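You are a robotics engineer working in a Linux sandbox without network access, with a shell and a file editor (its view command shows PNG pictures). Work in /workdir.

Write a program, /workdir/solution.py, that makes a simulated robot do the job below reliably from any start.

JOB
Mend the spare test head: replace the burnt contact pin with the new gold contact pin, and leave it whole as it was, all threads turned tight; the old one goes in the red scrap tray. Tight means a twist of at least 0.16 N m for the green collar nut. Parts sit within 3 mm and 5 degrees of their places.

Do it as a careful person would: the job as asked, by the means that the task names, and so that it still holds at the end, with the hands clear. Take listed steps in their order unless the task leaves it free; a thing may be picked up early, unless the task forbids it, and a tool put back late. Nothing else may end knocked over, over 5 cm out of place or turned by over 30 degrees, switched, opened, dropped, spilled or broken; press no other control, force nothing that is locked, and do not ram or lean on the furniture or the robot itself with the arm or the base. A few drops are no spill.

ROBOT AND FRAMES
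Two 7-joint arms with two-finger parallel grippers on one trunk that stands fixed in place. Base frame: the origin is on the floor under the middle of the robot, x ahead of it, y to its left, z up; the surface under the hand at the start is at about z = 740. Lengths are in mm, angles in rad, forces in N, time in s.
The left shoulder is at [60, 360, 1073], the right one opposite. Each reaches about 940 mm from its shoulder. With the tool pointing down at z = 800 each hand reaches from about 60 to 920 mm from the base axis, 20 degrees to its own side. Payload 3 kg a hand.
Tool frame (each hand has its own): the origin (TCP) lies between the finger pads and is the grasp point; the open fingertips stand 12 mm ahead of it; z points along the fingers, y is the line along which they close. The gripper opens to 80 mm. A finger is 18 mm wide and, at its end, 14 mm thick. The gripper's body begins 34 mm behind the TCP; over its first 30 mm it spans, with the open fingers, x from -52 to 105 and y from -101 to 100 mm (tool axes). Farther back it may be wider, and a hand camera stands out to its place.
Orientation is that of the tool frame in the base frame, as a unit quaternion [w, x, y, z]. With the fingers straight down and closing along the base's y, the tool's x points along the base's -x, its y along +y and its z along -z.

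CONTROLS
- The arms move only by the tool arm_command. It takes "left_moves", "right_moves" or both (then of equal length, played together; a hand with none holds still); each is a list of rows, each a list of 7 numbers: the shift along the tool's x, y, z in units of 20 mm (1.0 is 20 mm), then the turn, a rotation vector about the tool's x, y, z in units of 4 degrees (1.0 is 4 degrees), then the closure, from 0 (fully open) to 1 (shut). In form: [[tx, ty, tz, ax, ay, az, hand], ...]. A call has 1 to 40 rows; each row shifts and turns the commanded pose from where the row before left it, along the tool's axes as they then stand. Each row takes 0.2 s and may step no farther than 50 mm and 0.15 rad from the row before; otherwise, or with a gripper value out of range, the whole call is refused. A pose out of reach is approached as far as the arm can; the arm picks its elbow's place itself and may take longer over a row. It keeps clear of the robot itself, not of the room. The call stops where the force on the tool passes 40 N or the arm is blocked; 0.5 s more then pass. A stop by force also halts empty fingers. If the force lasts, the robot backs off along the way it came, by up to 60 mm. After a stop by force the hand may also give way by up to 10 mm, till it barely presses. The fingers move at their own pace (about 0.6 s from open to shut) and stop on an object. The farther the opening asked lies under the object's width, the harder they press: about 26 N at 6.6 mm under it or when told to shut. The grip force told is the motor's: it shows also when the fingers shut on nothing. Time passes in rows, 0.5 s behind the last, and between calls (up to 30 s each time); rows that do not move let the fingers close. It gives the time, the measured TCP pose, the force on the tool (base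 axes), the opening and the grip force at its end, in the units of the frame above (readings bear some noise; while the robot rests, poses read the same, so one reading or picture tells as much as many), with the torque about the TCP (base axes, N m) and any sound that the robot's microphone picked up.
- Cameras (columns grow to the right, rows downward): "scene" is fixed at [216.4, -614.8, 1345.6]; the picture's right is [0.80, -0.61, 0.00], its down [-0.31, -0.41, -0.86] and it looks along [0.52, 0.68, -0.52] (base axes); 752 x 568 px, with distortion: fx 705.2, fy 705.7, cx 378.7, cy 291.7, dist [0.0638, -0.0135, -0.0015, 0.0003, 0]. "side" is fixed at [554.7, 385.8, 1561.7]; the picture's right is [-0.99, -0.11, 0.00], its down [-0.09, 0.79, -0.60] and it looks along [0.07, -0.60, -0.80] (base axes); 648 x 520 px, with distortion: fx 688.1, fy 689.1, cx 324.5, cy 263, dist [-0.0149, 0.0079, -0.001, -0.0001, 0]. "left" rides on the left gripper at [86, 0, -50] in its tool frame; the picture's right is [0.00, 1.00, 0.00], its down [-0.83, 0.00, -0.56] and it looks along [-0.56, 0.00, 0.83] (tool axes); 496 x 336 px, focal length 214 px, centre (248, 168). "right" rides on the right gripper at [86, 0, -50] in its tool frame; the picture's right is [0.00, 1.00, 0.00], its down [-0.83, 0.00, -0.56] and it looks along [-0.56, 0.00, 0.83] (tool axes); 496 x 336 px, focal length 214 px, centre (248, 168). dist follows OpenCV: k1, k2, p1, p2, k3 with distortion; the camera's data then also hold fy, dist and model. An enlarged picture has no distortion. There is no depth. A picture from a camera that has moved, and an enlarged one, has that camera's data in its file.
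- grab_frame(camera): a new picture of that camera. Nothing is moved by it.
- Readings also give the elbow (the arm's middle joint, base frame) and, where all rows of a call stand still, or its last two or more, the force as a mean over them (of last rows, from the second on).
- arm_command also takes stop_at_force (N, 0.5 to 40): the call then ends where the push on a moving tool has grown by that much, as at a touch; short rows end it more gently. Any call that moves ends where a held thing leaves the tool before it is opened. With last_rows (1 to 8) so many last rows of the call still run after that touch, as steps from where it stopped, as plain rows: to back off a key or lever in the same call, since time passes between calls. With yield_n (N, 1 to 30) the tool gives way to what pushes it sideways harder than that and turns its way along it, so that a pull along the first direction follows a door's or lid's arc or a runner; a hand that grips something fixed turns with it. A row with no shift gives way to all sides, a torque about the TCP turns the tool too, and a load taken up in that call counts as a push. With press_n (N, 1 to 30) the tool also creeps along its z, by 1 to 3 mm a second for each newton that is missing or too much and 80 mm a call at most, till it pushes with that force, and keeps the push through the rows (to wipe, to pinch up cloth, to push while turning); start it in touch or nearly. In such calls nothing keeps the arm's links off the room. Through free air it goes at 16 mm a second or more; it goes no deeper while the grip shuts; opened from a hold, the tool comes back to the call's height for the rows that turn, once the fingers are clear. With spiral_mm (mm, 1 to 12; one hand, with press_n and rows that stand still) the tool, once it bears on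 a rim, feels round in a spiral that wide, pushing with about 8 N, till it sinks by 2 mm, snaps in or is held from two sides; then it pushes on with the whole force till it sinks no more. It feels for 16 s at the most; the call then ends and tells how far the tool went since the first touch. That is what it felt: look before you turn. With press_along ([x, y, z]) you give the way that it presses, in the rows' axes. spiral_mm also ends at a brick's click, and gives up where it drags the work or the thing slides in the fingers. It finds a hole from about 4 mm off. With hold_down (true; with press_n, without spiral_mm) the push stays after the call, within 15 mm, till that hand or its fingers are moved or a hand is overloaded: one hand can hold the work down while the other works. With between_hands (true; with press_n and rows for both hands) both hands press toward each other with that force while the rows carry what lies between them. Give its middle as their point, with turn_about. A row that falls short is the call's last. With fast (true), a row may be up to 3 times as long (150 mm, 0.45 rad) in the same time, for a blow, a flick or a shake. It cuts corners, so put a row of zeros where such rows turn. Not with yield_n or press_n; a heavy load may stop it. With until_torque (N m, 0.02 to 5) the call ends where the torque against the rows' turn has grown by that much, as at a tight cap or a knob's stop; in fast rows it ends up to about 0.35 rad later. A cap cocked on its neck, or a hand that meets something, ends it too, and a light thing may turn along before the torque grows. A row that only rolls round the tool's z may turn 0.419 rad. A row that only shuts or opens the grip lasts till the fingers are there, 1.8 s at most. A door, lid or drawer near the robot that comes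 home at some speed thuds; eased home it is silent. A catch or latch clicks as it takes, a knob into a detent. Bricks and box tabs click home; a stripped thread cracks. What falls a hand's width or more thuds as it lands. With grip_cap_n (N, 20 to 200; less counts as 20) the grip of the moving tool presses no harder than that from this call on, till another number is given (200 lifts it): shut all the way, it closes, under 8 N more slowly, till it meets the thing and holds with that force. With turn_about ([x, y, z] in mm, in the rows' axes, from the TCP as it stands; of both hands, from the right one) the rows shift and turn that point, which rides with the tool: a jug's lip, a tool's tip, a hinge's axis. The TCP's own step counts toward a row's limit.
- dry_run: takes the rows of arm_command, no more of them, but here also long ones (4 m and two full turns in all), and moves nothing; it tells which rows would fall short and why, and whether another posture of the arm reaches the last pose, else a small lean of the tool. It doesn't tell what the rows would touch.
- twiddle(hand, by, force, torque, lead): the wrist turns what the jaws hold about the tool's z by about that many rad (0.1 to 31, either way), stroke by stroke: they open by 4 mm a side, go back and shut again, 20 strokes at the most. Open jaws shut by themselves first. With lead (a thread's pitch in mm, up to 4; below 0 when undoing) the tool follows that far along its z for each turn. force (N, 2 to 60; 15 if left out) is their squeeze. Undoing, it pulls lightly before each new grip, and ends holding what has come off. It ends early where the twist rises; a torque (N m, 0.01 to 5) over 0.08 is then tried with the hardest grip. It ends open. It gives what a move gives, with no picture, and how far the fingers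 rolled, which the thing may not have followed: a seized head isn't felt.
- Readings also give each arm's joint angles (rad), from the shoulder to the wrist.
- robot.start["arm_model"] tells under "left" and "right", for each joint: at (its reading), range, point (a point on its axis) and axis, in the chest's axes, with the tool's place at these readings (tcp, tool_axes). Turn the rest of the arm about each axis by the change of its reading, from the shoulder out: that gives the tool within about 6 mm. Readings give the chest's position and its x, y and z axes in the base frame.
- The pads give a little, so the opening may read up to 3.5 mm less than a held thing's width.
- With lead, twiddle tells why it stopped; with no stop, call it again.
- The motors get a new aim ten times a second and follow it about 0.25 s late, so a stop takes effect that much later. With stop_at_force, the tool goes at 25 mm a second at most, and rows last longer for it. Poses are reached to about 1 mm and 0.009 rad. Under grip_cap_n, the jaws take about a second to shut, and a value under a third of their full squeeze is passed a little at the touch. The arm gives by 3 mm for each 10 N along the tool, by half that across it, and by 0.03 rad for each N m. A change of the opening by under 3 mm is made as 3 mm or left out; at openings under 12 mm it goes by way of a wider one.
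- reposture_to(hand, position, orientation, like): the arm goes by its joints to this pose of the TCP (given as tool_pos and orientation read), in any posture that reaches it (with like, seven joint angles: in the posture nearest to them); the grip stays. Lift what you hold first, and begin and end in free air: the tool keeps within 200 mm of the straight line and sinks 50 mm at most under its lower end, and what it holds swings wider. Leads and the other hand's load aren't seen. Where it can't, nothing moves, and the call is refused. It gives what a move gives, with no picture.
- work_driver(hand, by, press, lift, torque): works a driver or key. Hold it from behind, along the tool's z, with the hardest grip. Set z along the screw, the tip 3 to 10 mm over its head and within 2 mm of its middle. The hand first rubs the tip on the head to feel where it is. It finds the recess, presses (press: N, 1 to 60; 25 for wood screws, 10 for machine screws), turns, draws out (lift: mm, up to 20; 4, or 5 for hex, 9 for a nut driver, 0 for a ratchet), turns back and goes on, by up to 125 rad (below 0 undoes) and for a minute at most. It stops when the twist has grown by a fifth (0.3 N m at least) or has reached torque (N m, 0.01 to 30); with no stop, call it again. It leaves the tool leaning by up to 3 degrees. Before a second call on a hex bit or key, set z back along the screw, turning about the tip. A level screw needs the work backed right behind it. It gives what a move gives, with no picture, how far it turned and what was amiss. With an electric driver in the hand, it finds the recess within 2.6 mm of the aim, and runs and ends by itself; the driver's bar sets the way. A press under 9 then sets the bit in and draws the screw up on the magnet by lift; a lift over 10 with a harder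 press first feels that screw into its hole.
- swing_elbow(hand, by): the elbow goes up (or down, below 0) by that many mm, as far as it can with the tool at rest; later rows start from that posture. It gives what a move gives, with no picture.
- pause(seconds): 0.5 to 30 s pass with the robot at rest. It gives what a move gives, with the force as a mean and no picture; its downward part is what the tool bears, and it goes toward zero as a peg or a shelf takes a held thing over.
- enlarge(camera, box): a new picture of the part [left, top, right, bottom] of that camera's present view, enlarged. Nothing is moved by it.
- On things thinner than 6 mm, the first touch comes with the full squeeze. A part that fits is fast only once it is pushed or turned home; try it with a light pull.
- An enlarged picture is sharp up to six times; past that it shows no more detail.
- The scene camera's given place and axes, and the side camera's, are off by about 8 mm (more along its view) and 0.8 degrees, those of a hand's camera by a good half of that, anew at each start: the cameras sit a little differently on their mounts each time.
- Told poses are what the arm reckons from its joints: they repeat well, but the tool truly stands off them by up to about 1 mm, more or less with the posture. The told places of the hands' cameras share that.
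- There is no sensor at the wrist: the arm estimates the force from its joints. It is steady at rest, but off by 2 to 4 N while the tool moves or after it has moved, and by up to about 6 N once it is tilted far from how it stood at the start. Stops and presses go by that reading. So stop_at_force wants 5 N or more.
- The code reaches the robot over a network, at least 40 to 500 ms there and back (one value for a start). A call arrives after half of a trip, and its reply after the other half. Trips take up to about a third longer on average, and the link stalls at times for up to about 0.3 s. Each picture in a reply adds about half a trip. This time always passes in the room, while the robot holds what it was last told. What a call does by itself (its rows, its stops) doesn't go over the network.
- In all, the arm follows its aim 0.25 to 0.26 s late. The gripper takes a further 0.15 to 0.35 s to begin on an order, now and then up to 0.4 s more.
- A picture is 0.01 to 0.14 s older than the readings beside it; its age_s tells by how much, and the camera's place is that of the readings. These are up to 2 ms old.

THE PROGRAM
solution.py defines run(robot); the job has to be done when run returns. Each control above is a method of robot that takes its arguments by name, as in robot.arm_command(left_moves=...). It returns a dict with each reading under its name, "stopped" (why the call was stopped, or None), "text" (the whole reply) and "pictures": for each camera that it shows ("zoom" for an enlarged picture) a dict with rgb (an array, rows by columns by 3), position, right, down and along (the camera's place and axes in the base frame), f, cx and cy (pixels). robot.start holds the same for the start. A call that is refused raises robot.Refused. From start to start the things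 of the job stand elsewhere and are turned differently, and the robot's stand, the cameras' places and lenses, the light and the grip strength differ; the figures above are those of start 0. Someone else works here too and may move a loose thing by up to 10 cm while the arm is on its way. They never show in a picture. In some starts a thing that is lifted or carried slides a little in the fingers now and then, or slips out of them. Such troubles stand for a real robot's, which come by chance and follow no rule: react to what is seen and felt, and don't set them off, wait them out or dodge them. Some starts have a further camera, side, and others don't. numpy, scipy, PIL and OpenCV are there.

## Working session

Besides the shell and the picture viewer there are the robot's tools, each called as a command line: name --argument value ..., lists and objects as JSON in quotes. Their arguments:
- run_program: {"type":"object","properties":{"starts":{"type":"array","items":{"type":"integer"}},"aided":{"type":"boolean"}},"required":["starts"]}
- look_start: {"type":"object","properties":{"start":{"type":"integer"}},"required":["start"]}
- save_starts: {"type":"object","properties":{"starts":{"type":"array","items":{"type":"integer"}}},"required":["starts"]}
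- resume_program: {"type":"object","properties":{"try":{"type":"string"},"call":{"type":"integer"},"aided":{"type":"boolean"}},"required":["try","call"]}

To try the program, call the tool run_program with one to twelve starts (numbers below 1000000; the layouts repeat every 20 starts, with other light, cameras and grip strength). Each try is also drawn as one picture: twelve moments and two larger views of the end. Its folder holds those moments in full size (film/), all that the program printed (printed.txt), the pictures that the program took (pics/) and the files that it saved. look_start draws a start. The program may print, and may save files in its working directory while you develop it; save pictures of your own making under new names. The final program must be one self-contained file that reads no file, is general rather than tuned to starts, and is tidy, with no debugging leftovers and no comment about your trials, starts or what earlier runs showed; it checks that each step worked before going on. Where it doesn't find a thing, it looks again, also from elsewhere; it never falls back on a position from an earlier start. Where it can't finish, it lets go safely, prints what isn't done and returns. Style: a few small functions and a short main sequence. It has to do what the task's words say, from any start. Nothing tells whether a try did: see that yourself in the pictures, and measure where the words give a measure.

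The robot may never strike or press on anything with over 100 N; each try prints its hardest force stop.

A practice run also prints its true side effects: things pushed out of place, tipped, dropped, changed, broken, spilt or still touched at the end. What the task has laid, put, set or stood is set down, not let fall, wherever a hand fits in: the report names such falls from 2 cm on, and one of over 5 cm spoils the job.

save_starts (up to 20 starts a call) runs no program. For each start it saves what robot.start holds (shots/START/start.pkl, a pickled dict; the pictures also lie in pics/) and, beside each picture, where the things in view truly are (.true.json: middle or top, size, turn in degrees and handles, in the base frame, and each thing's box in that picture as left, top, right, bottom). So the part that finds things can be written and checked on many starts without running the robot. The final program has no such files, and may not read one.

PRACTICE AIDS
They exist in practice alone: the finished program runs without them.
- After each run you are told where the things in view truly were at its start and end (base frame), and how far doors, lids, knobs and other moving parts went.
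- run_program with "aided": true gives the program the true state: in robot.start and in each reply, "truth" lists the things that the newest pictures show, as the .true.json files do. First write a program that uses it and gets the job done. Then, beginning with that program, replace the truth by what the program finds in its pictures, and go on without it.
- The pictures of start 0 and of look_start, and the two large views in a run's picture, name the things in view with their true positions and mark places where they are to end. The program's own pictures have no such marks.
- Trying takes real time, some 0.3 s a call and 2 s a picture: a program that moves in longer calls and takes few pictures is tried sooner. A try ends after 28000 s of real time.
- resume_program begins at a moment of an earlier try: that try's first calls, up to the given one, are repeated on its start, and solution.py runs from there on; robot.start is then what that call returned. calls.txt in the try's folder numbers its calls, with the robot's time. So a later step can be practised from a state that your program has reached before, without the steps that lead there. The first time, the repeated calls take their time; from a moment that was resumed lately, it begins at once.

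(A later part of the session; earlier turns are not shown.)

View /workdir/runs/034_start4/film.png

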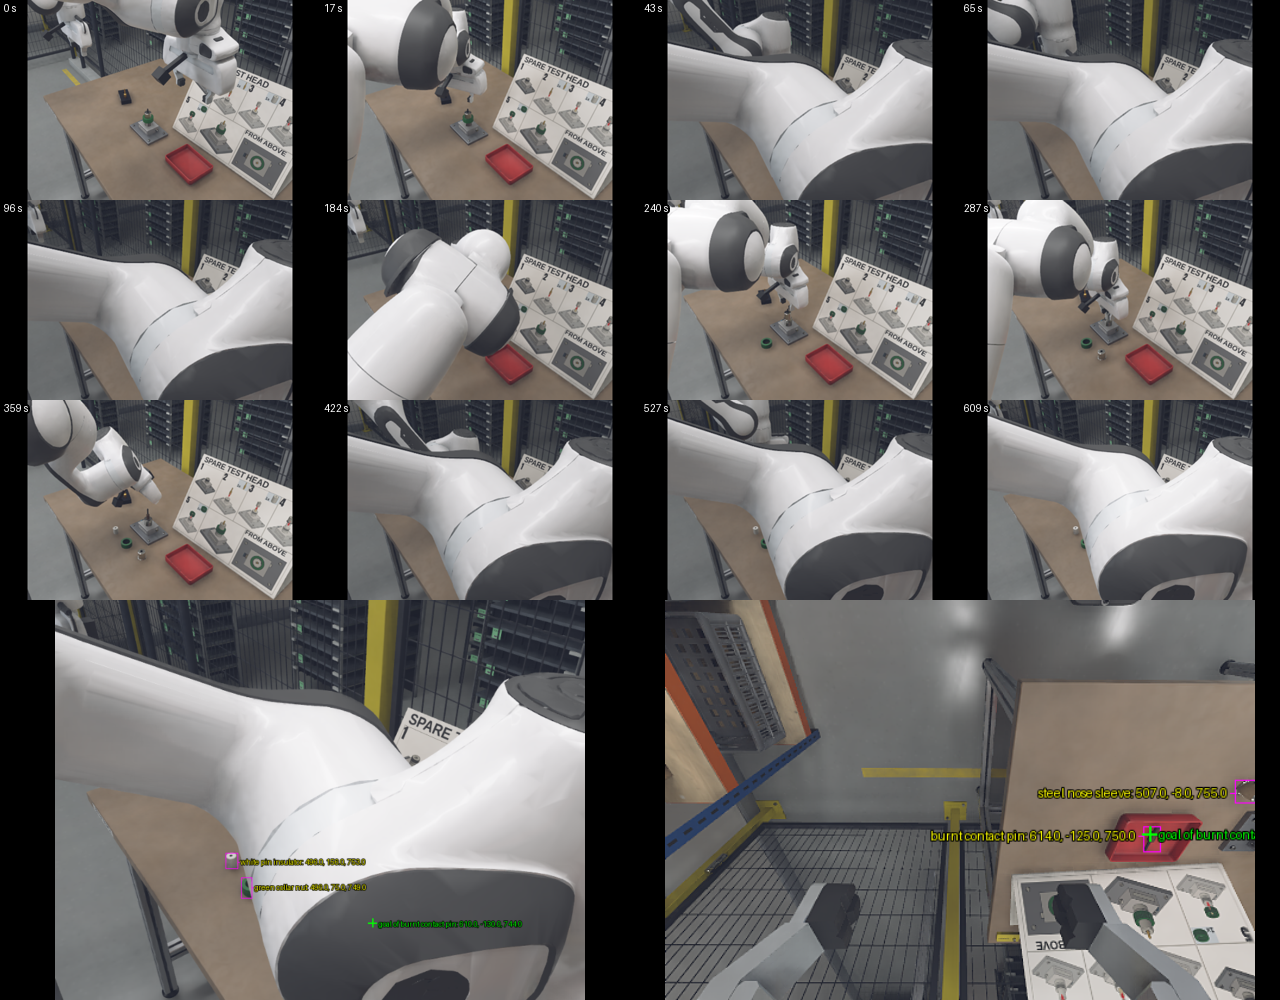

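```bash
cd /workdir && wc -l dev/core.py && sed -n 1,330p dev/core.py
```

```text
917 dev/core.py
"""Mend the test head: strip it, scrap the burnt pin, fit the gold pin and build the head up again.

Lengths are in mm, angles in rad. A tool pose is [x, y, z, yaw, lean]: with both angles zero the
fingers point down and close along y; a lean tips them about that line, away from the hand camera.
"""
from functools import cache
from itertools import islice, product

import cv2
import numpy as np
from scipy.linalg import null_space
from scipy.ndimage import binary_closing, distance_transform_edt, maximum_filter1d, minimum_filter1d
from scipy.optimize import least_squares
from scipy.spatial.transform import Rotation

UP = np.array([0., 0., 1.])
TABLE, TRAY_FLOOR, TRAY_RIM, NECK = 740, 744, 764, 802  # heights; the neck is what the nut screws onto
PALM_ON_PIN, CARRY, VANTAGE = 813.5, 890, 1000          # tool heights: lowest over the pin, passing, looking
CLEARANCE, SAG = 13, 15                                 # room under a load; how much lower a loose one may hang
LEAD, THREAD_DEPTH, TWIST = 1.5, 5, 0.3                 # the nut's thread, and its tightening twist in N m
MATCH = 0.38                                            # the score from which an outline counts as seen
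CELL = 4                                                # the grid of the table's chart

# The yaws that the tool tries, the pitches at which a part is put down, and the axes of a fallen part.
YAWS = np.radians(np.arange(-60, 241, 30))
STANDING, LYING, OVERTURNED = np.radians([0]), np.radians([55, -55, 90, -90]), np.radians([105, -105])
ANYHOW = np.radians([0, 90, -90, 180])
ATTITUDES = np.array([(np.sin(tilt) * np.cos(a), np.sin(tilt) * np.sin(a), np.cos(tilt))
                      for tilt in np.linspace(0, np.pi, 9)
                      for a in np.linspace(0, 2 * np.pi, round(18 * np.sin(tilt)) or 1, endpoint=False)])

# The head's plate, block, hose connector and neck: how far each reaches along x and y, and its top.
FIXTURE = (47, 66, 751), (28, 38, 775), (10, 46, 772), (16, 16, NECK)

# Colours: bounds on log red/green, log green/blue and log brightness, against those of the table.
BARE = (-.06, -.07, -.8), (.08, .07, .4)
RED = (.35, -9, -9), (9, 9, 9)
GREEN = (-9, -.2, -9), (-.25, 9, 9)
GOLD = (-.1, .07, -9), (.25, 9, 9)
WHITE = (-.17, -.2, -.45), (-.06, -.04, 9)
STEEL = (-.17, -.2, -9), (-.04, -.04, 9)
SOOT = (-.2, -.4, -9), (.3, -.05, -.5)
BROWN = (.03, .03, 0), (.35, .4, 9)

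# Profiles of the turned parts: (height, radius) from the foot up, the head's from its neck.
PIN = [(.3, 3), (1.15, 3.9), (14, 3.9), (14, 5.9), (32, 5.9), (34.5, 2.5), (55.3, 2.5), (58.8, 1)]
INSULATOR = [(0, 7), (.4, 9.5), (23.9, 9.5), (25, 8.5), (25, 2.9)]
SLEEVE = [(0, 9.9), (.25, 14.35), (2.3, 14.4), (3, 12.55), (27.4, 12.55), (29, 11), (29, 4.4)]
NUT = [(0, 15.3), (.7, 19.8), (17, 19.65), (17, 13.2)]
HEAD = [(-7.3, 19.8), (9, 19.65), (9, 12.9), (9, 12.55), (27.4, 12.55), (29, 11), (29, 4.4),
        (29, 2.5), (41.3, 2.5), (44.8, 1)]


class Mishap(Exception):
    """A step did not work and can be tried again."""


class Unfinished(Exception):
    """The job cannot go on."""


def turn(vector):
    return Rotation.from_rotvec(vector).as_matrix()


def tool_axes(yaw, lean):
    return turn(yaw * UP) @ turn([0, np.pi - lean, 0])


def wrap(angle, middle=0):
    return middle + (angle - middle + np.pi) % (2 * np.pi) - np.pi


def apart(a, b):
    return np.linalg.norm(a[..., :2] - b[..., :2], axis=-1)


def lattice(*ticks):
    return np.stack(np.meshgrid(*ticks, indexing='ij'), -1).reshape(-1, len(ticks))


def square(reach, step):
    ticks = np.arange(-reach, reach + .01, step)
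    return lattice(ticks, ticks, [0])


def raised(pose, by):
    return pose + [0, 0, by, 0, 0]


def above(pose):
    """The pose at a height where the hand and its load pass over the head."""
    return raised(pose, max(0, CARRY + 40 * abs(pose[4]) - pose[2]))


class Part:
    """A turned part. Its point lies on its axis, where the fingers take it.

    grip is the height of that point over its foot; seat, that of its foot over the head's neck.
    """

    def __init__(self, name, colour, profile, grip=0, seat=0):
        self.name, self.colour, self.is_pin = name, colour, profile is PIN
        self.resting = LYING if self.is_pin else ANYHOW
        self.profile = np.array(profile) - [grip, 0]
        self.width = 2 * np.interp(-8, *self.profile.T)
        self.middle, self.seat = self.profile[[0, -1], 0].mean(), (seat + grip) * UP
        self.point, self.axis, self.threaded, self.lost = np.zeros(3), UP, False, False

    def shape(self, axis):
        """What shows of the profile: an upright pin has its tail in a hole."""
        return self.profile[3 if self.is_pin and axis[2] > .9 else 0:]

    def depth(self, rise):
        """How far it reaches below its point when its axis has that upward component."""
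        return (self.profile @ [-rise, np.sqrt(max(0, 1 - rise ** 2))]).max()

    def slack(self, grasp):
        """How far above this grasp the fingertips would still get hold of it."""
        return max(3, self.point[2] + 14 - 8 * abs(self.axis[2]) - grasp[2])

    def span(self, yaw):
        """The room that it takes between fingers that close on its point at that yaw."""
        along = self.axis @ turn(yaw * UP)[:, 1]
        return self.width if abs(along) < .1 else 2 * max(self.depth(along), self.depth(-along))

    def cover(self, points):
        """The height of its top for those points that are over it or nearly so."""
        reach = max(self.depth(self.axis[0]), self.depth(self.axis[1])) + 6
        return (apart(points, self.point) < reach) * (self.point[2] + self.depth(-self.axis[2]))


# ---------------------------------------------------------------- seeing

class View:
    """A hand camera's picture. mount is the shift and turn of that camera from its told place."""

    def __init__(self, picture, mount, table_tint):
        self.picture, self.mount = picture, mount
        self.told = np.column_stack([picture[key] for key in ('right', 'down', 'along')])
        self.tone = cv2.GaussianBlur(np.log(picture['rgb'].astype('f4') + 12), (0, 0), 1)
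        self.tint = self.tone @ [[1, 0, 0], [-1, 1, 1], [0, -1, 0]] - table_tint

    @property
    def eye(self):
        return self.picture['position'] + self.told @ self.mount[:3]

    def project(self, points):
        seen = (points - self.eye) @ (self.told @ turn(self.mount[3:]))
        centre = [self.picture['cx'] - .5, self.picture['cy'] - .5]
        return seen[..., :2] / np.maximum(seen[..., 2:], 1) * self.picture['f'] + centre

    def scale(self, points):
        return self.picture['f'] / ((points - self.eye) @ self.told[:, 2])

    def normals(self, points, tangents):
        along = self.project(points + .01 * tangents) - self.project(points) + 1e-12
        return along[:, ::-1] * [1, -1] / np.linalg.norm(along, axis=1, keepdims=True)

    def mask(self, colour):
        return ((self.tint > colour[0]) & (self.tint < colour[1])).all(2).astype('f4')

    def sees(self, points):
        """Which points show in the picture short of the fingers."""
        pixels = self.project(points)
        return ((pixels > 2) & (pixels < np.array(self.tone.shape[1::-1]) * [.99, .63])).all(-1)

    def edges(self, scale, slack):
        """For each of twelve directions, how clearly an edge within slack mm faces that way."""
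        blur = max(.5, .25 * scale)
        smooth = cv2.GaussianBlur(self.tone, (0, 0), blur)
        dy, dx = np.array(np.gradient(smooth, axis=(0, 1))) * np.hypot(blur, 1)
        xx, yy, xy = (dx * dx).sum(2), (dy * dy).sum(2), (dx * dy).sum(2)
        facing = np.dstack([((xx - yy) * np.cos(a) + 2 * xy * np.sin(a)) / (xx + yy + .001)
                            for a in np.arange(12) * np.pi / 6])
        disc = cv2.getStructuringElement(cv2.MORPH_ELLIPSE, (2 * int(slack * scale) + 1,) * 2)
        return cv2.dilate(facing.astype('f4'), disc)


def sample(image, pixels):
    return cv2.remap(image, pixels.astype('f4'), None, cv2.INTER_LINEAR)


def outline(profile, point, axis, eye, gap):
    """Points and tangents of a turned part's rims and flanks as the eye sees them; which are on its contour."""
    height = (eye - point) @ axis
    outward = eye - point - height * axis
    distance = np.linalg.norm(outward)
    rows = [(r * np.cos(a), r * np.sin(a), z, -np.sin(a), np.cos(a), 0) for z, r in profile
            for a in np.linspace(0, 2 * np.pi, int(6.3 * r / gap) + 1, endpoint=False)]
    for (z0, r0), (z1, r1) in zip(profile, profile[1:]):
        if z1 - z0 > 3 and r0 < distance:
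            x, y = r0 / distance, np.sqrt(1 - (r0 / distance) ** 2)
            for z, side in product(np.arange(z0 + gap / 2, z1, gap), (-1, 1)):
                r = np.interp(z, (z0, z1), (r0, r1))
                rows.append((r * x, r * y * side, z, 0, 0, 1))
    points, tangents = np.hsplit(np.array(rows), 2)
    sight = ([distance, 0, height] - points) / np.hypot(distance, height)
    x, y, z = (points + np.outer(np.geomspace(.3, 70, 40), [1, -1])[..., None, None] * sight).T
    seen, contour = (np.hypot(x, y) > np.interp(z, *profile.T, left=0, right=0) - .05).all(2).T
    axes = np.array([outward / distance, np.cross(axis, outward) / distance, axis])
    return point + points[seen] @ axes, tangents[seen] @ axes, contour[seen]


def search(views, part, poses, shifts=np.zeros((1, 3)), step=.5):
    """Distinct matches (score, point, axis) of the shifted poses to edges and colour, the best first."""
    points, axes = map(np.array, zip(*poses))
    scores = np.zeros((len(poses), len(shifts)))
    for view in views:
        edges = view.edges(view.scale(points[0]), 1.15 * (step - .5))
        coloured = view.mask(part.colour)
        if part.colour != GREEN:
            edges[cv2.dilate(view.mask(GREEN), np.ones((7, 7))) > 0] = 0
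        for score, point, axis in zip(scores, points, axes):
            rim, tangents, contour = outline(part.shape(axis), point, axis, view.eye, min(2, 2 * step))
            inner = rim - .3 * np.cross(axis, np.cross(rim - point, axis))
            facing = np.round(np.arctan2(*view.normals(rim, tangents).T[::-1]) * 12 / np.pi) % 12
            pixels = view.project(rim + shifts[:, None])
            pixels[..., 0] = 12 * pixels[..., 0].round() + facing
            agreement = np.average(sample(edges.reshape(len(edges), -1), pixels), 1,
                                   np.where(contour, 1, min(1, part.width / 20) ** 2))
            tinted = sample(coloured, view.project(inner[::3] + shifts[:, None]))
            score += agreement * np.minimum(1, 3 * tinted.mean(1)) / len(views)
    points = points[:, None] + shifts
    while True:
        best = np.unravel_index(scores.argmax(), scores.shape)
        yield scores[best], points[best], axes[best[0]]
        scores[(apart(points, points[best]) < 15) & (axes @ axes[best[0]] > .8)[:, None]] = 0


def match(*arguments):
    return next(search(*arguments))


def trace(view, points, tangents, reach):
    """The strongest edge within reach across each outline point: pixels, normals in mm, weights."""
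    pixels, normals = view.project(points), view.normals(points, tangents)
    scale, steps = view.scale(points)[:, None], np.linspace(-reach, reach, 21)
    line = sample(view.tone, pixels[:, None] + (steps * scale)[..., None] * normals[:, None])
    slope = np.linalg.norm(line[:, 2:] - line[:, :-2], axis=2) / (reach / 5)
    peak = slope.max(1)
    crest = np.maximum(slope - .7 * peak[:, None], 1e-9)
    offset = (crest @ steps[1:-1] / crest.sum(1))[:, None]
    clear = (peak > slope[:, [0, -1]].max(1)) & line.all((1, 2))
    weights = clear * peak ** 2 / (peak ** 2 + .015) * np.sqrt(20 / len(points))
    return pixels + normals * offset * scale, normals / scale, weights


def refine(views, profile, point, axis, shift, tilt=0, remount=0, starts=None):
    """Fit a part's point and axis, and the camera's mount, to the edges in these views.

    shift, tilt and remount tell how far each may be off; starts, where the part shows in each view.
    """
    spread = np.r_[shift, [tilt] * 3, remount * np.array([6, 6, 12, .01, .01, .01])]
    mount, first_mount = views[0].mount, views[0].mount.copy()

    def place(guess):
        change = guess * spread
        mount[:] = first_mount + change[6:]
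        return point + change[:3], turn(change[3:6])

    def misfit(guess):
        centre, turned = place(guess)
        terms = [guess]
        for view, rim, pixels, normals, weights in traces:
            gap = ((view.project(centre + rim @ turned.T) - pixels) * normals).sum(1) / .15
            terms.append(weights * gap / (1 + gap ** 2 / 4) ** .25)
        return np.concatenate(terms)

    best = np.zeros(12)
    for reach in 2, 1.5, 1, .6, .6:
        centre, turned = place(best)
        traces = []
        for view, start in zip(views, starts or [centre] * len(views)):
            rim, tangents, _ = outline(profile, start, turned @ axis, view.eye, 1)
            traces.append((view, (rim - start) @ turned, *trace(view, rim, tangents, reach)))
        best, starts = least_squares(misfit, best, method='lm').x, None
    centre, turned = place(best)
    return centre, turned @ axis


# ---------------------------------------------------------------- moving

class Hand:
    """One arm with its gripper and camera."""

    def __init__(self, robot, side):
        self.robot, self.side, self.sign = robot, side, {'left': 1, 'right': -1}[side]
        self.shoulder = np.array([60, 360 * self.sign, 1073.])
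        self.home = np.array([380, 480 * self.sign, 1050, 0, 0])
        self.mount, self.table_tint, self.closure = np.zeros(6), 0, 0.
        self.load = self.hold = self.neck = self.reference = None
        self.note(robot.start)
        self.first = View(robot.start['pictures'][side], self.mount, 0), self.pose[:3], self.axes

    def note(self, reply):
        """Take over a reply's readings and tell why the call stopped, if it did."""
        position, orientation, joints, self.opening = (
            reply[f'{self.side}_{key}'] for key in ('tool_pos', 'orientation', 'joint angles', 'width'))
        self.axes = axes = Rotation.from_quat(np.roll(orientation, -1)).as_matrix()
        yaw = wrap(np.arctan2(-axes[0, 1], axes[1, 1]), self.sign * (joints[6] - .4))
        self.pose = np.r_[position, yaw, np.arctan2(-axes[2, 0], -axes[2, 2])]
        stopped = reply.get('stopped') or ''
        if self.load and ('left the tool' in stopped or self.opening < 2.5):
            self.lose_load()
        return stopped

    def lose_load(self):
        """Note a slip. Whatever the fingers have closed on instead is put back down before they open."""
        part, self.load = self.load, None
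        part.lost = True
        if self.opening > 1:
            self.feel(self.pose, (-20,))
            self.let_go()
        raise Mishap(f'the {part.name} slipped out of the fingers')

    def rows(self, stops, step, swing):
        """Rows from the measured pose through these poses, at most step mm and swing rad each."""
        rows, pose, axes = [], self.pose, self.axes
        for stop in stops:
            way = stop - pose
            count = max(np.linalg.norm(way[:3]) / step, np.linalg.norm(way[3:]) / swing)
            for goal in np.linspace(pose, stop, int(count) + 2)[1:]:
                goal_axes = tool_axes(*goal[3:])
                twist = Rotation.from_matrix(axes.T @ goal_axes).as_rotvec(degrees=True)
                rows.append(np.r_[(goal - pose)[:3] @ axes / 20, twist / 4, self.closure].tolist())
                pose, axes = goal, goal_axes
        return rows

    def command(self, rows, still=1, **options):
```

```bash
cd /workdir && sed -n 330,640p dev/core.py
```

```text
    def command(self, rows, still=1, **options):
        rows = rows + [[0] * 6 + [self.closure]] * still
        for first in range(0, len(rows), 40):
            reply = self.robot.arm_command(**{f'{self.side}_moves': rows[first:first + 40]}, **options)
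            if stopped := self.note(reply):
                return stopped
        return ''

    def reaches(self, *poses):
        """Whether the arm can go down to each of these poses and be righted again after the last."""
        stops = [stop for pose in poses for stop in (above(pose), pose, above(pose))]
        rows = self.rows(stops + [stops[-1] * [1, 1, 1, 0, 0]], 200, .7)
        reply = self.robot.dry_run(**{f'{self.side}_moves': rows})
        return 'fall short' not in reply['text']

    def move(self, *stops, step=40):
        if self.command(self.rows(stops, step, .135)):
            raise Mishap(f'the {self.side} hand was stopped on its way')

    def feel(self, pose, heights):
        """Go down through these heights over the pose, ever slower, until a touch."""
        for height in [height for height in heights if height < self.pose[2] - pose[2]]:
            step = np.clip(height / 6, 1.3, 5)
            if self.command(self.rows([raised(pose, height)], step, .02), stop_at_force=6):
                break
        return self.pose[2] - pose[2]

    def jaws(self, opening):
        self.closure = float(1 - opening / 80)
        self.command([])

    def twiddle(self, by, **options):
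        reply = self.robot.twiddle(hand=self.side, by=by, lead=float(LEAD * np.sign(by)), **options)
        stopped = self.note(reply)
        self.closure = 1. if 'still held' in stopped else max(0., 1 - self.opening / 80)
        return stopped

    def let_go(self):
        self.load = None
        self.jaws(min(80, self.opening + 17))

    def rise(self):
        if above(self.pose)[2] > self.pose[2] + 10:
            self.move(above(self.pose), step=8)

    def travel(self, pose):
        """Go to a pose in free air. An arm that has run into the ends of its joints is first unwound."""
        self.move(pose)
        if (abs(self.pose - pose) > [20, 20, 20, .1, .1]).any():
            home = dict(position=self.home[:3].tolist(), orientation=[0, 0, 1, 0])
            like = list(self.robot.start[f'{self.side}_joint angles'])
            self.note(self.robot.reposture_to(hand=self.side, like=like, **home))
            self.move(pose)

    def hover(self, point, height, yaw=0):
        """Stand over the point, or as near to that as the arm comes with ease."""
        self.rise()
        self.closure = 1. if self.load else 0.
        place = self.shoulder + (point - self.shoulder) * min(1, 770 / apart(point, self.shoulder))
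        y = self.sign * max(self.sign * place[1], -200)
        self.travel(np.array([max(place[0], 330), y, height, yaw, 0]))

    def rest(self):
        self.rise()
        self.travel(self.home)

    def circle(self, point, distance, height):
        """Stand on three sides of the point in turn, facing it."""
        for yaw in -1, 1, 0:
            stand = point - distance * turn(yaw * UP)[:, 0]
            yield self.hover(np.minimum(stand, self.neck + [120, np.inf, 0]), height, yaw)

    def look(self, point=None, half=40):
        """The camera's whole picture, or an enlarged one that reaches half mm around the point."""
        if point is None:
            picture = self.robot.grab_frame(camera=self.side)['pictures'][self.side]
        else:
            view, position, axes = self.first
            point = position + axes @ ((point - self.pose[:3]) @ self.axes)
            size = np.array(view.tone.shape[1::-1])
            span = size * np.clip(half * view.scale(point) / size[1], 1 / 12, 1 / 2)
            centre = np.clip(view.project(point), span, size - span)
            box = np.r_[centre - span, centre + span].astype(int).tolist()
            picture = self.robot.enlarge(camera=self.side, box=box)['pictures']['zoom']
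        return View(picture, self.mount, self.table_tint)


@cache
def gripper_hull(opening):
    """Tool-frame points that fill the fingers, palm, bracket, camera and wrist; where each piece begins."""
    inner, outer = opening / 2, opening / 2 + 16
    boxes = [(-9, 9, inner, outer, -34, 12), (-9, 9, -outer, -inner, -34, 12),
             (-32, 32, -100, 100, -90, -34), (-52, -32, -35, 35, -90, -44),
             (60, 102, -25, 25, -80, -52), (-55, 55, -55, 55, -260, -110)]
    pieces = [lattice(*(np.linspace(a, b, int(b - a) // 15 + 2) for a, b in np.reshape(box, (3, 2))))
              for box in boxes]
    return np.concatenate(pieces), np.cumsum([0] + [len(piece) for piece in pieces[:-1]])


class Bench:
    """The hands, one of them at work, the parts, and a chart of where bare table and red tray were seen."""

    def __init__(self, robot, parts):
        self.hands, self.parts = (Hand(robot, 'left'), Hand(robot, 'right')), parts
        self.hand, self.relief, self.failed_grasps = self.hands[0], None, []
        self.cells = lattice(np.arange(100, 1200, CELL), np.arange(-700, 700, CELL), [0])
        self.cells = self.cells.reshape(1100 // CELL, -1, 3)
        self.charts = {colour: np.zeros(self.cells.shape[:2], bool) for colour in (BARE, RED)}

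    def use(self, hand):
        if hand is not self.hand:
            self.hand.rest()
        self.hand = hand
        return hand

    def hand_for(self, point):
        return self.use(self.hands[0 if point[1] > self.hand.neck[1] + 40 else 1])

    def index(self, points):
        steps = np.round((points - self.cells[0, 0])[..., :2] / CELL).astype(int)
        return tuple(np.moveaxis(steps.clip(0, np.array(self.cells.shape[:2]) - 1), -1, 0))

    def floor(self):
        """For each cell, the height of the table or of the head's fixed parts."""
        reach = abs(self.cells - self.hand.neck)[..., :2]
        return np.max([np.where((reach < box[:2]).all(2), box[2], TABLE) for box in FIXTURE], axis=0)

    def survey(self):
        """Chart a new view and give it. What is wide and behind the head counts as rising like the leaflet."""
        view, x, floor = self.hand.look(), self.cells[..., 0], self.floor()
        for colour, height in (BARE, TABLE), (RED, TRAY_RIM - 6):
            points = self.cells + height * UP
            shown = sample(cv2.blur(view.mask(colour), (3, 3)), view.project(points)) > .5
            self.charts[colour] = np.where(view.sees(points), shown, self.charts[colour])
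        inside = CELL * distance_transform_edt(~(self.charts[BARE] | self.charts[RED]))
        front = np.where((inside > 35) & (x > self.hand.neck[0] + 110), x - 35, np.inf).min(0)
        height = np.maximum(np.minimum(1.7 * inside, 20), 1.4 * (x - minimum_filter1d(front, 120 // CELL)))
        self.relief = np.select([floor > TABLE, self.room(RED) > 14, self.charts[RED]],
                                [floor, TRAY_FLOOR, TRAY_RIM], TABLE + height)
        return view

    def overview(self):
        return [self.survey() for _ in self.hand.circle(self.hand.neck, 145, VANTAGE)]

    def room(self, colour):
        """For each cell, how far that colour reaches all around it."""
        chart = self.charts[colour]
        return CELL * distance_transform_edt(binary_closing(chart, iterations=5) if colour == RED else chart)

    def others(self, part):
        return [other for other in self.parts if other is not part and not other.lost]

    def ground(self, part, points):
        """The height of whatever, but for that part, is under these points."""
        return np.max([self.relief[self.index(points)]] + [other.cover(points) for other in self.others(part)], 0)

    def touch(self, part, pose, span):
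        """How deep the hand, opened around that span, may get into other things. Its body counts threefold."""
        points, pieces = gripper_hull(round(span) + 16)
        points = pose[:3] + points @ tool_axes(*pose[3:]).T
        depths = np.maximum.reduceat(self.ground(part, points) - points[:, 2], pieces).clip(0)
        return depths[:2].sum() + 3 * depths[2:].sum()

    def strain(self, part, pose, span):
        """A pose's cost: for what the hand may touch, for a stretched arm and for a twisted wrist."""
        stretch = np.linalg.norm(pose[:3] - 207 * tool_axes(*pose[3:])[:, 2] - self.hand.shoulder)
        twist = .4 * abs(pose[3]) + abs(pose[4]) + 2 * pose[4] ** 2
        return self.touch(part, pose, span) / 3 + max(0, stretch - 780) / 10 + twist


# ---------------------------------------------------------------- finding

def find_head(hand, head):
    """Look over the table for green things, and take the nearest that has the head's outline."""
    for y in -40, -200, 120:
        hand.table_tint = 0
        hand.hover(np.array([520, y, 0]), VANTAGE)
        wide = hand.look()
        hand.table_tint = np.median(wide.tint[wide.mask(BROWN) > 0], axis=0)
        spots = lattice(np.arange(350, 900, 4), np.arange(-400, 400, 4), [NECK + 5])
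        green = cv2.blur(View(wide.picture, hand.mount, hand.table_tint).mask(GREEN), (3, 3))
        spots = spots[sample(green, wide.project(spots)[None])[0] > .6]
        while len(spots):
            spot = spots[0] * [1, 1, 0] + [15, 0, NECK]
            score, point, _ = match([hand.look(spot, 60)], head, [(spot, UP)], square(30, 1.5), 1.5)
            if score > 1.7 * MATCH:
                return point
            spots = spots[apart(spots, spot) > 30]
    raise Unfinished('the test head was not found')


def calibrate(bench, head):
    """Work out the camera's mounting error and the head's place from views all around the head."""
    hand = bench.hand
    for _ in range(2):
        hand.neck, views = find_head(hand, head), []
        for back, height, yaw in (60, 950, 0), (30, 900, -.8), (20, 880, 0), (20, 890, 1.4), (40, 920, .5):
            hand.hover(hand.neck - [back, 0, 0], height, -hand.sign * yaw)
            views.append(hand.look(hand.neck + 15 * UP, 52))
        for reach in 28, 8, 4:
            starts = [match([view], head, [(hand.neck, UP)], square(reach, 1), 1)[1] for view in views]
            hand.neck, _ = refine(views, head.profile, hand.neck, UP, [20, 20, 0], remount=1, starts=starts)
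        if all(match([view], head, [(hand.neck, UP)])[0] > MATCH for view in views):
            hand.reference = bench.overview()
            return
        hand.mount[:] = 0
    raise Unfinished('the views of the test head do not agree')


def confirm(hand, part):
    """Whether a close look shows the part about where it is thought to be; its pose is brought up to date."""
    view = hand.look(part.point + part.middle * part.axis)
    score, point, axis = match([view], part, [(part.point, part.axis)], square(3, .5))
    part.lost = score < MATCH
    if not part.lost:
        part.point, _ = refine([view], part.shape(axis), point, axis, [2, 2, 0])
    return not part.lost


def occupied(bench, part, points):
    """Which points are at the head's neck or where another part is known to be."""
    return np.any([apart(points, bench.hand.neck) < 28] + [other.cover(points) for other in bench.others(part)], 0)


def changes(bench, part):
    """The spots where the bench differs most from how it first looked, or where gold shows if that is sought."""
    points = np.concatenate([bench.cells + (bench.floor() + lift)[..., None] * UP for lift in (10, 32)])
    votes = witnesses = 0
    for old, new in zip(bench.hand.reference, bench.overview()):
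        seen, pixels = old.sees(points) & new.sees(points), new.project(points)
        change = sample(new.tone, pixels) - sample(old.tone, old.project(points))
        changed = abs(change - np.median(change[seen], axis=0)).max(2) > .17
        votes += seen * np.maximum(changed, 6 * (part.colour == GOLD) * sample(new.mask(GOLD), pixels))
        witnesses += seen
    strength = (votes / np.maximum(witnesses, 2)) ** 2 * np.where(occupied(bench, part, points), .2, 1)
    strength = cv2.GaussianBlur(strength, (0, 0), 8 / CELL) * (bench.relief[bench.index(points)] <= NECK)
    for _ in range(6):
        spot = points.reshape(-1, 3)[strength.argmax()]
        strength[apart(points, spot) < 25] = 0
        yield spot


def scan(bench, part, spot):
    """The best few scores, points and axes of the part near the spot, in close views from three sides."""
    hand = bench.hand_for(spot)
    views = [hand.look(spot, 50) for _ in hand.circle(spot, 100, 950)]
    floor, ticks = bench.floor()[apart(bench.cells, spot) < 15], np.arange(-13.5, 14, 1.5)
    shifts = lattice(ticks, ticks, np.arange(-1, np.ptp(floor) + 16, 2.5))
    poses = [(np.r_[(spot - part.middle * axis)[:2], floor.min() + part.depth(axis[2])], axis)
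             for axis in ATTITUDES]
    for _, point, axis in islice(search(views, part, poses, shifts, 1.5), 4):
        for step in 1.5, 1, 1:
            axes = [turn(vector) @ axis for vector in .09 * step * square(1, 1)[:, :2] @ null_space([axis]).T]
            poses = [(point + part.middle * (axis - other), other) for other in axes]
            _, point, axis = match(views, part, poses, .7 * step * lattice(*[range(-2, 3)] * 3), step)
        point, axis = refine(views, part.shape(axis), point, axis, [1, 1, 1], .1)
        score = match(views, part, [(point, axis)])[0] * (.75 if occupied(bench, part, point) else 1)
        yield score, point, np.sign(axis[2]) * UP if abs(axis[2]) > .99 else axis


def seek(bench, part):
    """Find the part in any attitude by looking closely wherever something has changed."""
    for _ in range(3):
        best = [0]
        for spot in changes(bench, part):
            best = max(best, *scan(bench, part, spot), key=lambda found: found[0])
            if best[0] > 1.3 * MATCH:
                break
        if best[0] > .9 * MATCH:
            part.lost, part.point, part.axis = False, *best[1:]
            return
    raise Unfinished(f'the {part.name} was not found')


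def find(bench, part):
    """Bring the part's pose and the chart around it up to date, with the nearer hand above it.

    A part that was lost over the head may have fallen onto its seat.
    """
    def visit():
        bench.hand_for(part.point).hover(part.point - [30, 0, 0], CARRY + 15)
        return bench.hand

    if part.lost and apart(bench.hand.pose, bench.hand.neck) < 25:
        part.lost, part.point, part.axis = False, bench.hand.neck + part.seat, UP
    if part.lost or not confirm(visit(), part):
        seek(bench, part)
        visit()
    bench.survey()


# ---------------------------------------------------------------- handling

def holding_pose(part, hold, spot, yaw, pitch):
    """The tool pose that has the part, held so, resting on the spot with its axis pitched from upright."""
    offset, axis = hold
    lean = wrap(np.arctan2(-axis[0], -axis[2]) - pitch)
    axes = tool_axes(yaw, lean)
    return np.r_[spot + part.depth(axes[2] @ axis) * UP - axes @ offset, yaw, lean]


def hold_of(part, position, axes):
    """The part's point and axis in the frame of a tool."""
    return (part.point - position) @ axes, part.axis @ axes


def placings(bench, part, hold, spot, pitches):
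    """The least strained ways to put the part, held so, on the spot: each with strain, pose and pitch."""
    ways = [(holding_pose(part, hold, spot, yaw, pitch), pitch)
            for yaw, pitch in product(-bench.hand.sign * YAWS, pitches)]
    ways = [(bench.strain(part, pose, part.width), pose, pitch) for pose, pitch in ways
```

```bash
cd /workdir && sed -n 640,940p dev/core.py
```

```text
    ways = [(bench.strain(part, pose, part.width), pose, pitch) for pose, pitch in ways
            if abs(pose[4]) < 1.4 and bench.touch(part, pose, part.width) < 25]
    return sorted(ways, key=lambda way: way[0])[:6]


def grasps(bench, part, anyhow):
    """Tool poses that have the part between the fingers: square to its axis, or anyhow."""
    sign, rise = bench.hand.sign, part.axis[2]
    yaws = list(-sign * YAWS) if anyhow or abs(rise) == 1 else []
    if abs(rise) < 1:
        yaws += list(wrap(np.arctan2(part.axis[1], part.axis[0]) + [0, np.pi], -1.6 * sign))
    leans = np.radians([0] if part.threaded else range(-45, 31, 15))
    for yaw, lean, shift in product(yaws, leans, (0, -6, 6) if anyhow else (0,)):
        heights = (part.point[2], part.point[2] - part.depth(rise) + 12 * np.cos(lean) + 9 * abs(np.sin(lean)) + 2,
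                   part.threaded * PALM_ON_PIN, anyhow * (part.point[2] + part.depth(-rise) - 12))
        yield np.r_[(part.point + turn(yaw * UP) @ [shift, 0, 0])[:2], max(heights), yaw, lean]


def plan(bench, part, spot, pitches, leeway):
    """The least strained grasp that gets the part to the spot and touches nothing by more than the leeway."""
    costs, options = [], []
    for grasp in grasps(bench, part, pitches is ANYHOW):
        span, retries = part.span(grasp[3]), sum(abs(grasp - old)[3:].max() < .2 for old in bench.failed_grasps)
        if bench.touch(part, grasp, span) < part.slack(grasp) + leeway:
            cost = bench.strain(part, grasp, span) + apart(grasp, part.point) / 6 + span / 20 + 4 * retries
            costs.append((cost, grasp))
    for cost, grasp in sorted(costs, key=lambda option: option[0])[:70]:
        hold = hold_of(part, grasp[:3], tool_axes(*grasp[3:]))
        options += [(cost + way[0], grasp, way[1]) for way in placings(bench, part, hold, spot, pitches)]
    options.sort(key=lambda option: option[0])
    return next((grasp for _, grasp, end in options[:40] if bench.hand.reaches(grasp, end)), None)


def straddle(hand, part, grasp):
    """Bring the open fingers down on both sides of the part, checking on the way that it is still there."""
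    hand.move(above(grasp))
    hand.closure = max(0., 1 - float(part.span(grasp[3]) + 16) / 80)
    hand.move(raised(grasp, 50), step=20)
    point = part.point
    if not confirm(hand, part):
        raise Mishap(f'the {part.name} has moved')
    grasp = grasp + np.r_[part.point - point, 0, 0]
    if hand.feel(grasp, (30, 8, 0)) > part.slack(grasp):
        raise Mishap(f'the fingers did not get around the {part.name}')


def unscrew(hand, nut):
    """Turn the nut off its thread and bring the fingers lower around it."""
    if not any('come off' in hand.twiddle(-31, force=25, torque=1) for _ in range(4)):
        raise Mishap('the nut did not come off its thread')
    nut.threaded, nut.point = False, np.r_[hand.pose[:2], NECK + nut.seat[2]]
    hand.jaws(nut.width + 16)
    hand.feel(np.r_[nut.point, hand.pose[3], 0], (0,))


def pick(hand, part, grasp):
    straddle(hand, part, grasp)
    if part.threaded:
        unscrew(hand, part)
    hand.hold, span = hold_of(part, hand.pose[:3], hand.axes), part.span(grasp[3])
    hand.jaws(0)
    if not (span - 4 if span == part.width else 3) < hand.opening < span + 2.5:
        hand.let_go()
        raise Mishap(f'the {part.name} is not in the fingers')
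    hand.load = part


def take(bench, part, where, pitches):
    """Pick the part up and tell where and how to put it down.

    One on its head is first laid on its side. One that is hemmed in is first shifted, or else its neighbour.
    """
    rise, neck = part.axis[2], bench.hand.neck
    routes = [(part, free_spot, OVERTURNED) if rise < -.7 and pitches is STANDING else (part, where, pitches),
              (part, free_spot, LYING if part.is_pin and abs(rise) > .7 else ANYHOW)]
    routes += [(other, free_spot, STANDING) for other in bench.others(part)
               if not other.is_pin and apart(other.point, part.point) < 50 < apart(other.point, neck)]
    first = len(bench.failed_grasps) // 2 % len(routes)
    for leeway, (thing, where, pitches) in product((0, 35), routes[first:] + routes[:first]):
        grasp = plan(bench, thing, where(bench, thing), pitches, leeway)
        if grasp is not None:
            bench.failed_grasps.append(grasp)
            pick(bench.hand, thing, grasp)
            bench.failed_grasps.clear()
            return where, pitches
    raise Unfinished(f'the {part.name} is out of reach')


def carry(bench, goal):
    """Take the held part over the goal, low enough that it would not fall far from the fingers."""
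    hand, part = bench.hand, bench.hand.load
    count = max(apart(goal, hand.pose) / 10, np.linalg.norm((goal - hand.pose)[3:]) / .13)
    stops, heights = np.linspace(hand.pose, goal, int(count) + 2), []
    size = np.hypot(*part.profile.T).max()
    for pose in stops:
        axes = tool_axes(*pose[3:])
        point, axis = hand.hold @ axes.T
        underside = point + square(size, size / 3) - part.depth(axis[2]) * UP
        points = np.r_[gripper_hull(round(hand.opening))[0] @ axes.T, underside]
        ground = bench.ground(part, pose[:3] + points).clip(TRAY_RIM)
        heights.append(min((ground - points[:, 2]).max() + CLEARANCE, above(pose)[2]))
    heights = maximum_filter1d(heights, 3)
    stops[:, 2] = np.minimum(np.maximum.accumulate(heights), np.maximum.accumulate(heights[::-1])[::-1])
    hand.move(*stops, step=11)


def inspect(hand):
    """Measure how the part sits in the fingers, in which it may have slid or turned."""
    part = hand.load
    point, axis = hand.pose[:3] + hand.axes @ hand.hold[0], hand.axes @ hand.hold[1]
    view = hand.look(point - 8 * axis, 34)
    shifts = lattice([0], np.arange(-1.5, 1.6, .5), np.arange(-4, 15, .5)) @ hand.axes.T
    score, start, _ = match([view], part, [(point, axis)], shifts)
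    if score < .7 * MATCH:
        part.lost, hand.hold = True, (hand.hold[0] + [0, 0, SAG], hand.hold[1])
        raise Mishap(f'the {part.name} hangs askew in the fingers')
    point, axis = refine([view], part.profile, point, axis, [1, 1, 2], .03, starts=[start])
    return (point - hand.pose[:3]) @ hand.axes, axis @ hand.axes


def lower(bench, where, pitches):
    """Set the held part down on the spot that where gives, feeling for the hole if it catches on the head."""
    hand, part = bench.hand, bench.hand.load
    spot = where(bench, part)
    ways = (way for way in placings(bench, part, hand.hold, spot, pitches) if hand.reaches(way[1]))
    _, pose, pitch = next(ways, (None, None, None))
    if pose is None:
        raise Mishap(f'the place for the {part.name} is out of reach')
    carry(bench, pose)
    part.lost |= pitches is ANYHOW
    hold, doubt = (hand.hold, SAG) if part.lost else (inspect(hand), 0)
    pose = holding_pose(part, hold, spot, pose[3], pitch)
    hand.move(raised(pose, hand.pose[2] - pose[2]))
    short = hand.feel(pose, (48, 38, 28, 18, 9, -3) if where is seat_spot else (12, -4 - doubt))
    if short > 4 and where is seat_spot:
        hand.command([], still=3, press_n=8, spiral_mm=4, press_along=(-hold[1]).tolist())
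        short = hand.feel(np.r_[hand.pose[:2], pose[2:]], (-3,))
    if short > 7 + doubt:
        hand.hover(spot, CARRY)
        bench.survey()
        raise Mishap(f'the {part.name} stopped {short:.0f} mm short')
    part.axis = turn(pose[3] * UP)[:, 0] * np.sign(pitch) if pitch else UP
    part.point = np.r_[(hand.pose[:3] + hand.axes @ hold[0])[:2], spot[2] + part.depth(part.axis[2])]
    hand.let_go()
    hand.rise()


def set_aside(bench):
    """Put the held part down on the table as it comes, to be looked for again."""
    bench.hand.load.lost = True
    lower(bench, free_spot, bench.hand.load.resting)


def seat_spot(bench, part):
    return bench.hand.neck + part.seat - part.depth(1) * UP


def free_spot(bench, _):
    """A clear place on the table, close in front of the head."""
    cost = apart(bench.cells, bench.hand.neck + [-50, -15, 0]) + 50 * (60 - bench.room(BARE)).clip(0)
    return bench.cells.reshape(-1, 3)[cost.argmin()] + TABLE * UP


def tray_spot(bench, _):
    """The middle of the scrap tray; it is looked for anew where the chart does not show it whole."""
    for offset in (-60, -200), (-120, 0), (-150, -300), (-60, 200):
        room = bench.room(RED)
        if room.max() > 42:
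            return bench.cells[room > room.max() - 5].mean(0) + TRAY_FLOOR * UP
        bench.hand.hover(bench.hand.neck + np.r_[offset, 0], VANTAGE)
        bench.survey()
    raise Unfinished('the red scrap tray was not found')


def bring(bench, part, where, pitches, arrived):
    """Take the part to the spot that where gives, as often as it takes for a look to show it arrived.

    What will not go down there is set aside, looked at and taken anew.
    """
    for _ in range(16):
        try:
            if not bench.hand.load:
                find(bench, part)
                if arrived():
                    return
                routes = [take(bench, part, where, pitches)] * 2
            if routes and not bench.hand.load.lost:
                lower(bench, *routes.pop())
            else:
                set_aside(bench)
        except Mishap as mishap:
            print(f'Trying again: {mishap}.')
    raise Unfinished(f'the {part.name} did not get to its place')


def take_off(bench, part):
    bring(bench, part, free_spot, STANDING, lambda: apart(part.point, bench.hand.neck) > 50)


def scrap(bench, pin):
    def in_tray():
        return pin.point[2] < TRAY_FLOOR + 10 and bench.room(RED)[bench.index(pin.point)] > 10

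    bring(bench, pin, tray_spot, LYING, in_tray)


def fit(bench, part):
    def seated():
        return np.linalg.norm(part.point - bench.hand.neck - part.seat) < 3 and part.axis[2] == 1

    bring(bench, part, seat_spot, STANDING, seated)


def tighten(bench, nut):
    """Turn the nut down until it holds the twist, and see that it has gone all the way."""
    for twist in TWIST, TWIST, .8 * TWIST:
        fit(bench, nut)
        hand, nut.threaded = bench.hand, True
        try:
            straddle(hand, nut, np.r_[nut.point[:2], PALM_ON_PIN + THREAD_DEPTH, 0, 0])
            hand.jaws(0)
            hand.feel(hand.pose, (-3,))
            tight = any('torque asked' in hand.twiddle(25, force=20, torque=twist) for _ in range(3))
            hand.jaws(nut.width + 20)
            hand.hover(hand.neck - [30, 0, 0], CARRY)
            nut.point = hand.neck + nut.seat - THREAD_DEPTH * UP
            if tight and confirm(hand, nut) and apart(nut.point, hand.neck) < 1:
                return
        except Mishap as mishap:
            print(f'Trying again: {mishap}.')
        take_off(bench, nut)
    raise Unfinished('the nut did not turn tight')


def withdraw(bench):
    """Set down what is still held and take the hand away."""
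    hand = bench.hand
    for _ in range(3):
        try:
            if hand.load:
                set_aside(bench)
            return hand.rest()
        except (Mishap, hand.robot.Refused) as mishap:
            print(f'The hand is not yet clear: {mishap}.')


def locate(bench, head):
    """Find the head with each hand, and with it its parts; then look for the gold pin."""
    *fitted, gold_pin = bench.parts
    for hand in bench.hands[::-1]:
        bench.use(hand)
        calibrate(bench, head)
    for part in fitted:
        part.point = hand.neck + part.seat - part.threaded * THREAD_DEPTH * UP
    seek(bench, gold_pin)


def run(robot):
    head = Part('test head', GREEN, HEAD)
    nut = Part('collar nut', GREEN, NUT, grip=15.5, seat=THREAD_DEPTH - 8)
    sleeve = Part('nose sleeve', STEEL, SLEEVE, grip=17.5)
    insulator = Part('insulator', WHITE, INSULATOR, grip=16)
    burnt_pin = Part('burnt pin', SOOT, PIN, grip=30, seat=-14)
    gold_pin = Part('gold pin', GOLD, PIN, grip=30, seat=-14)
    nut.threaded = True
    bench = Bench(robot, [nut, sleeve, insulator, burnt_pin, gold_pin])
    steps = [(locate, head), (take_off, nut), (take_off, sleeve), (take_off, insulator), (scrap, burnt_pin),
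             (fit, gold_pin), (fit, insulator), (fit, sleeve), (tighten, nut)]
    try:
        while steps:
            step, part = steps[0]
            step(bench, part)
            steps.pop(0)
        print('The test head is mended.')
    except (Unfinished, Mishap, robot.Refused) as reason:
        left = ', '.join(f"{step.__name__.replace('_', ' ')} the {part.name}" for step, part in steps)
        print(f'Stopped: {reason}. Not done: {left}.')
    withdraw(bench)
```

```bash
cd /workdir && cp dev/core.py solution.py && python -c "import ast;ast.parse(open('solution.py').read())" && grep -n "open(\|pickle\|truth" solution.py; md5sum solution.py
```

```text
8aef07b86f87412f141ce1edccd6fc5f  solution.py
```

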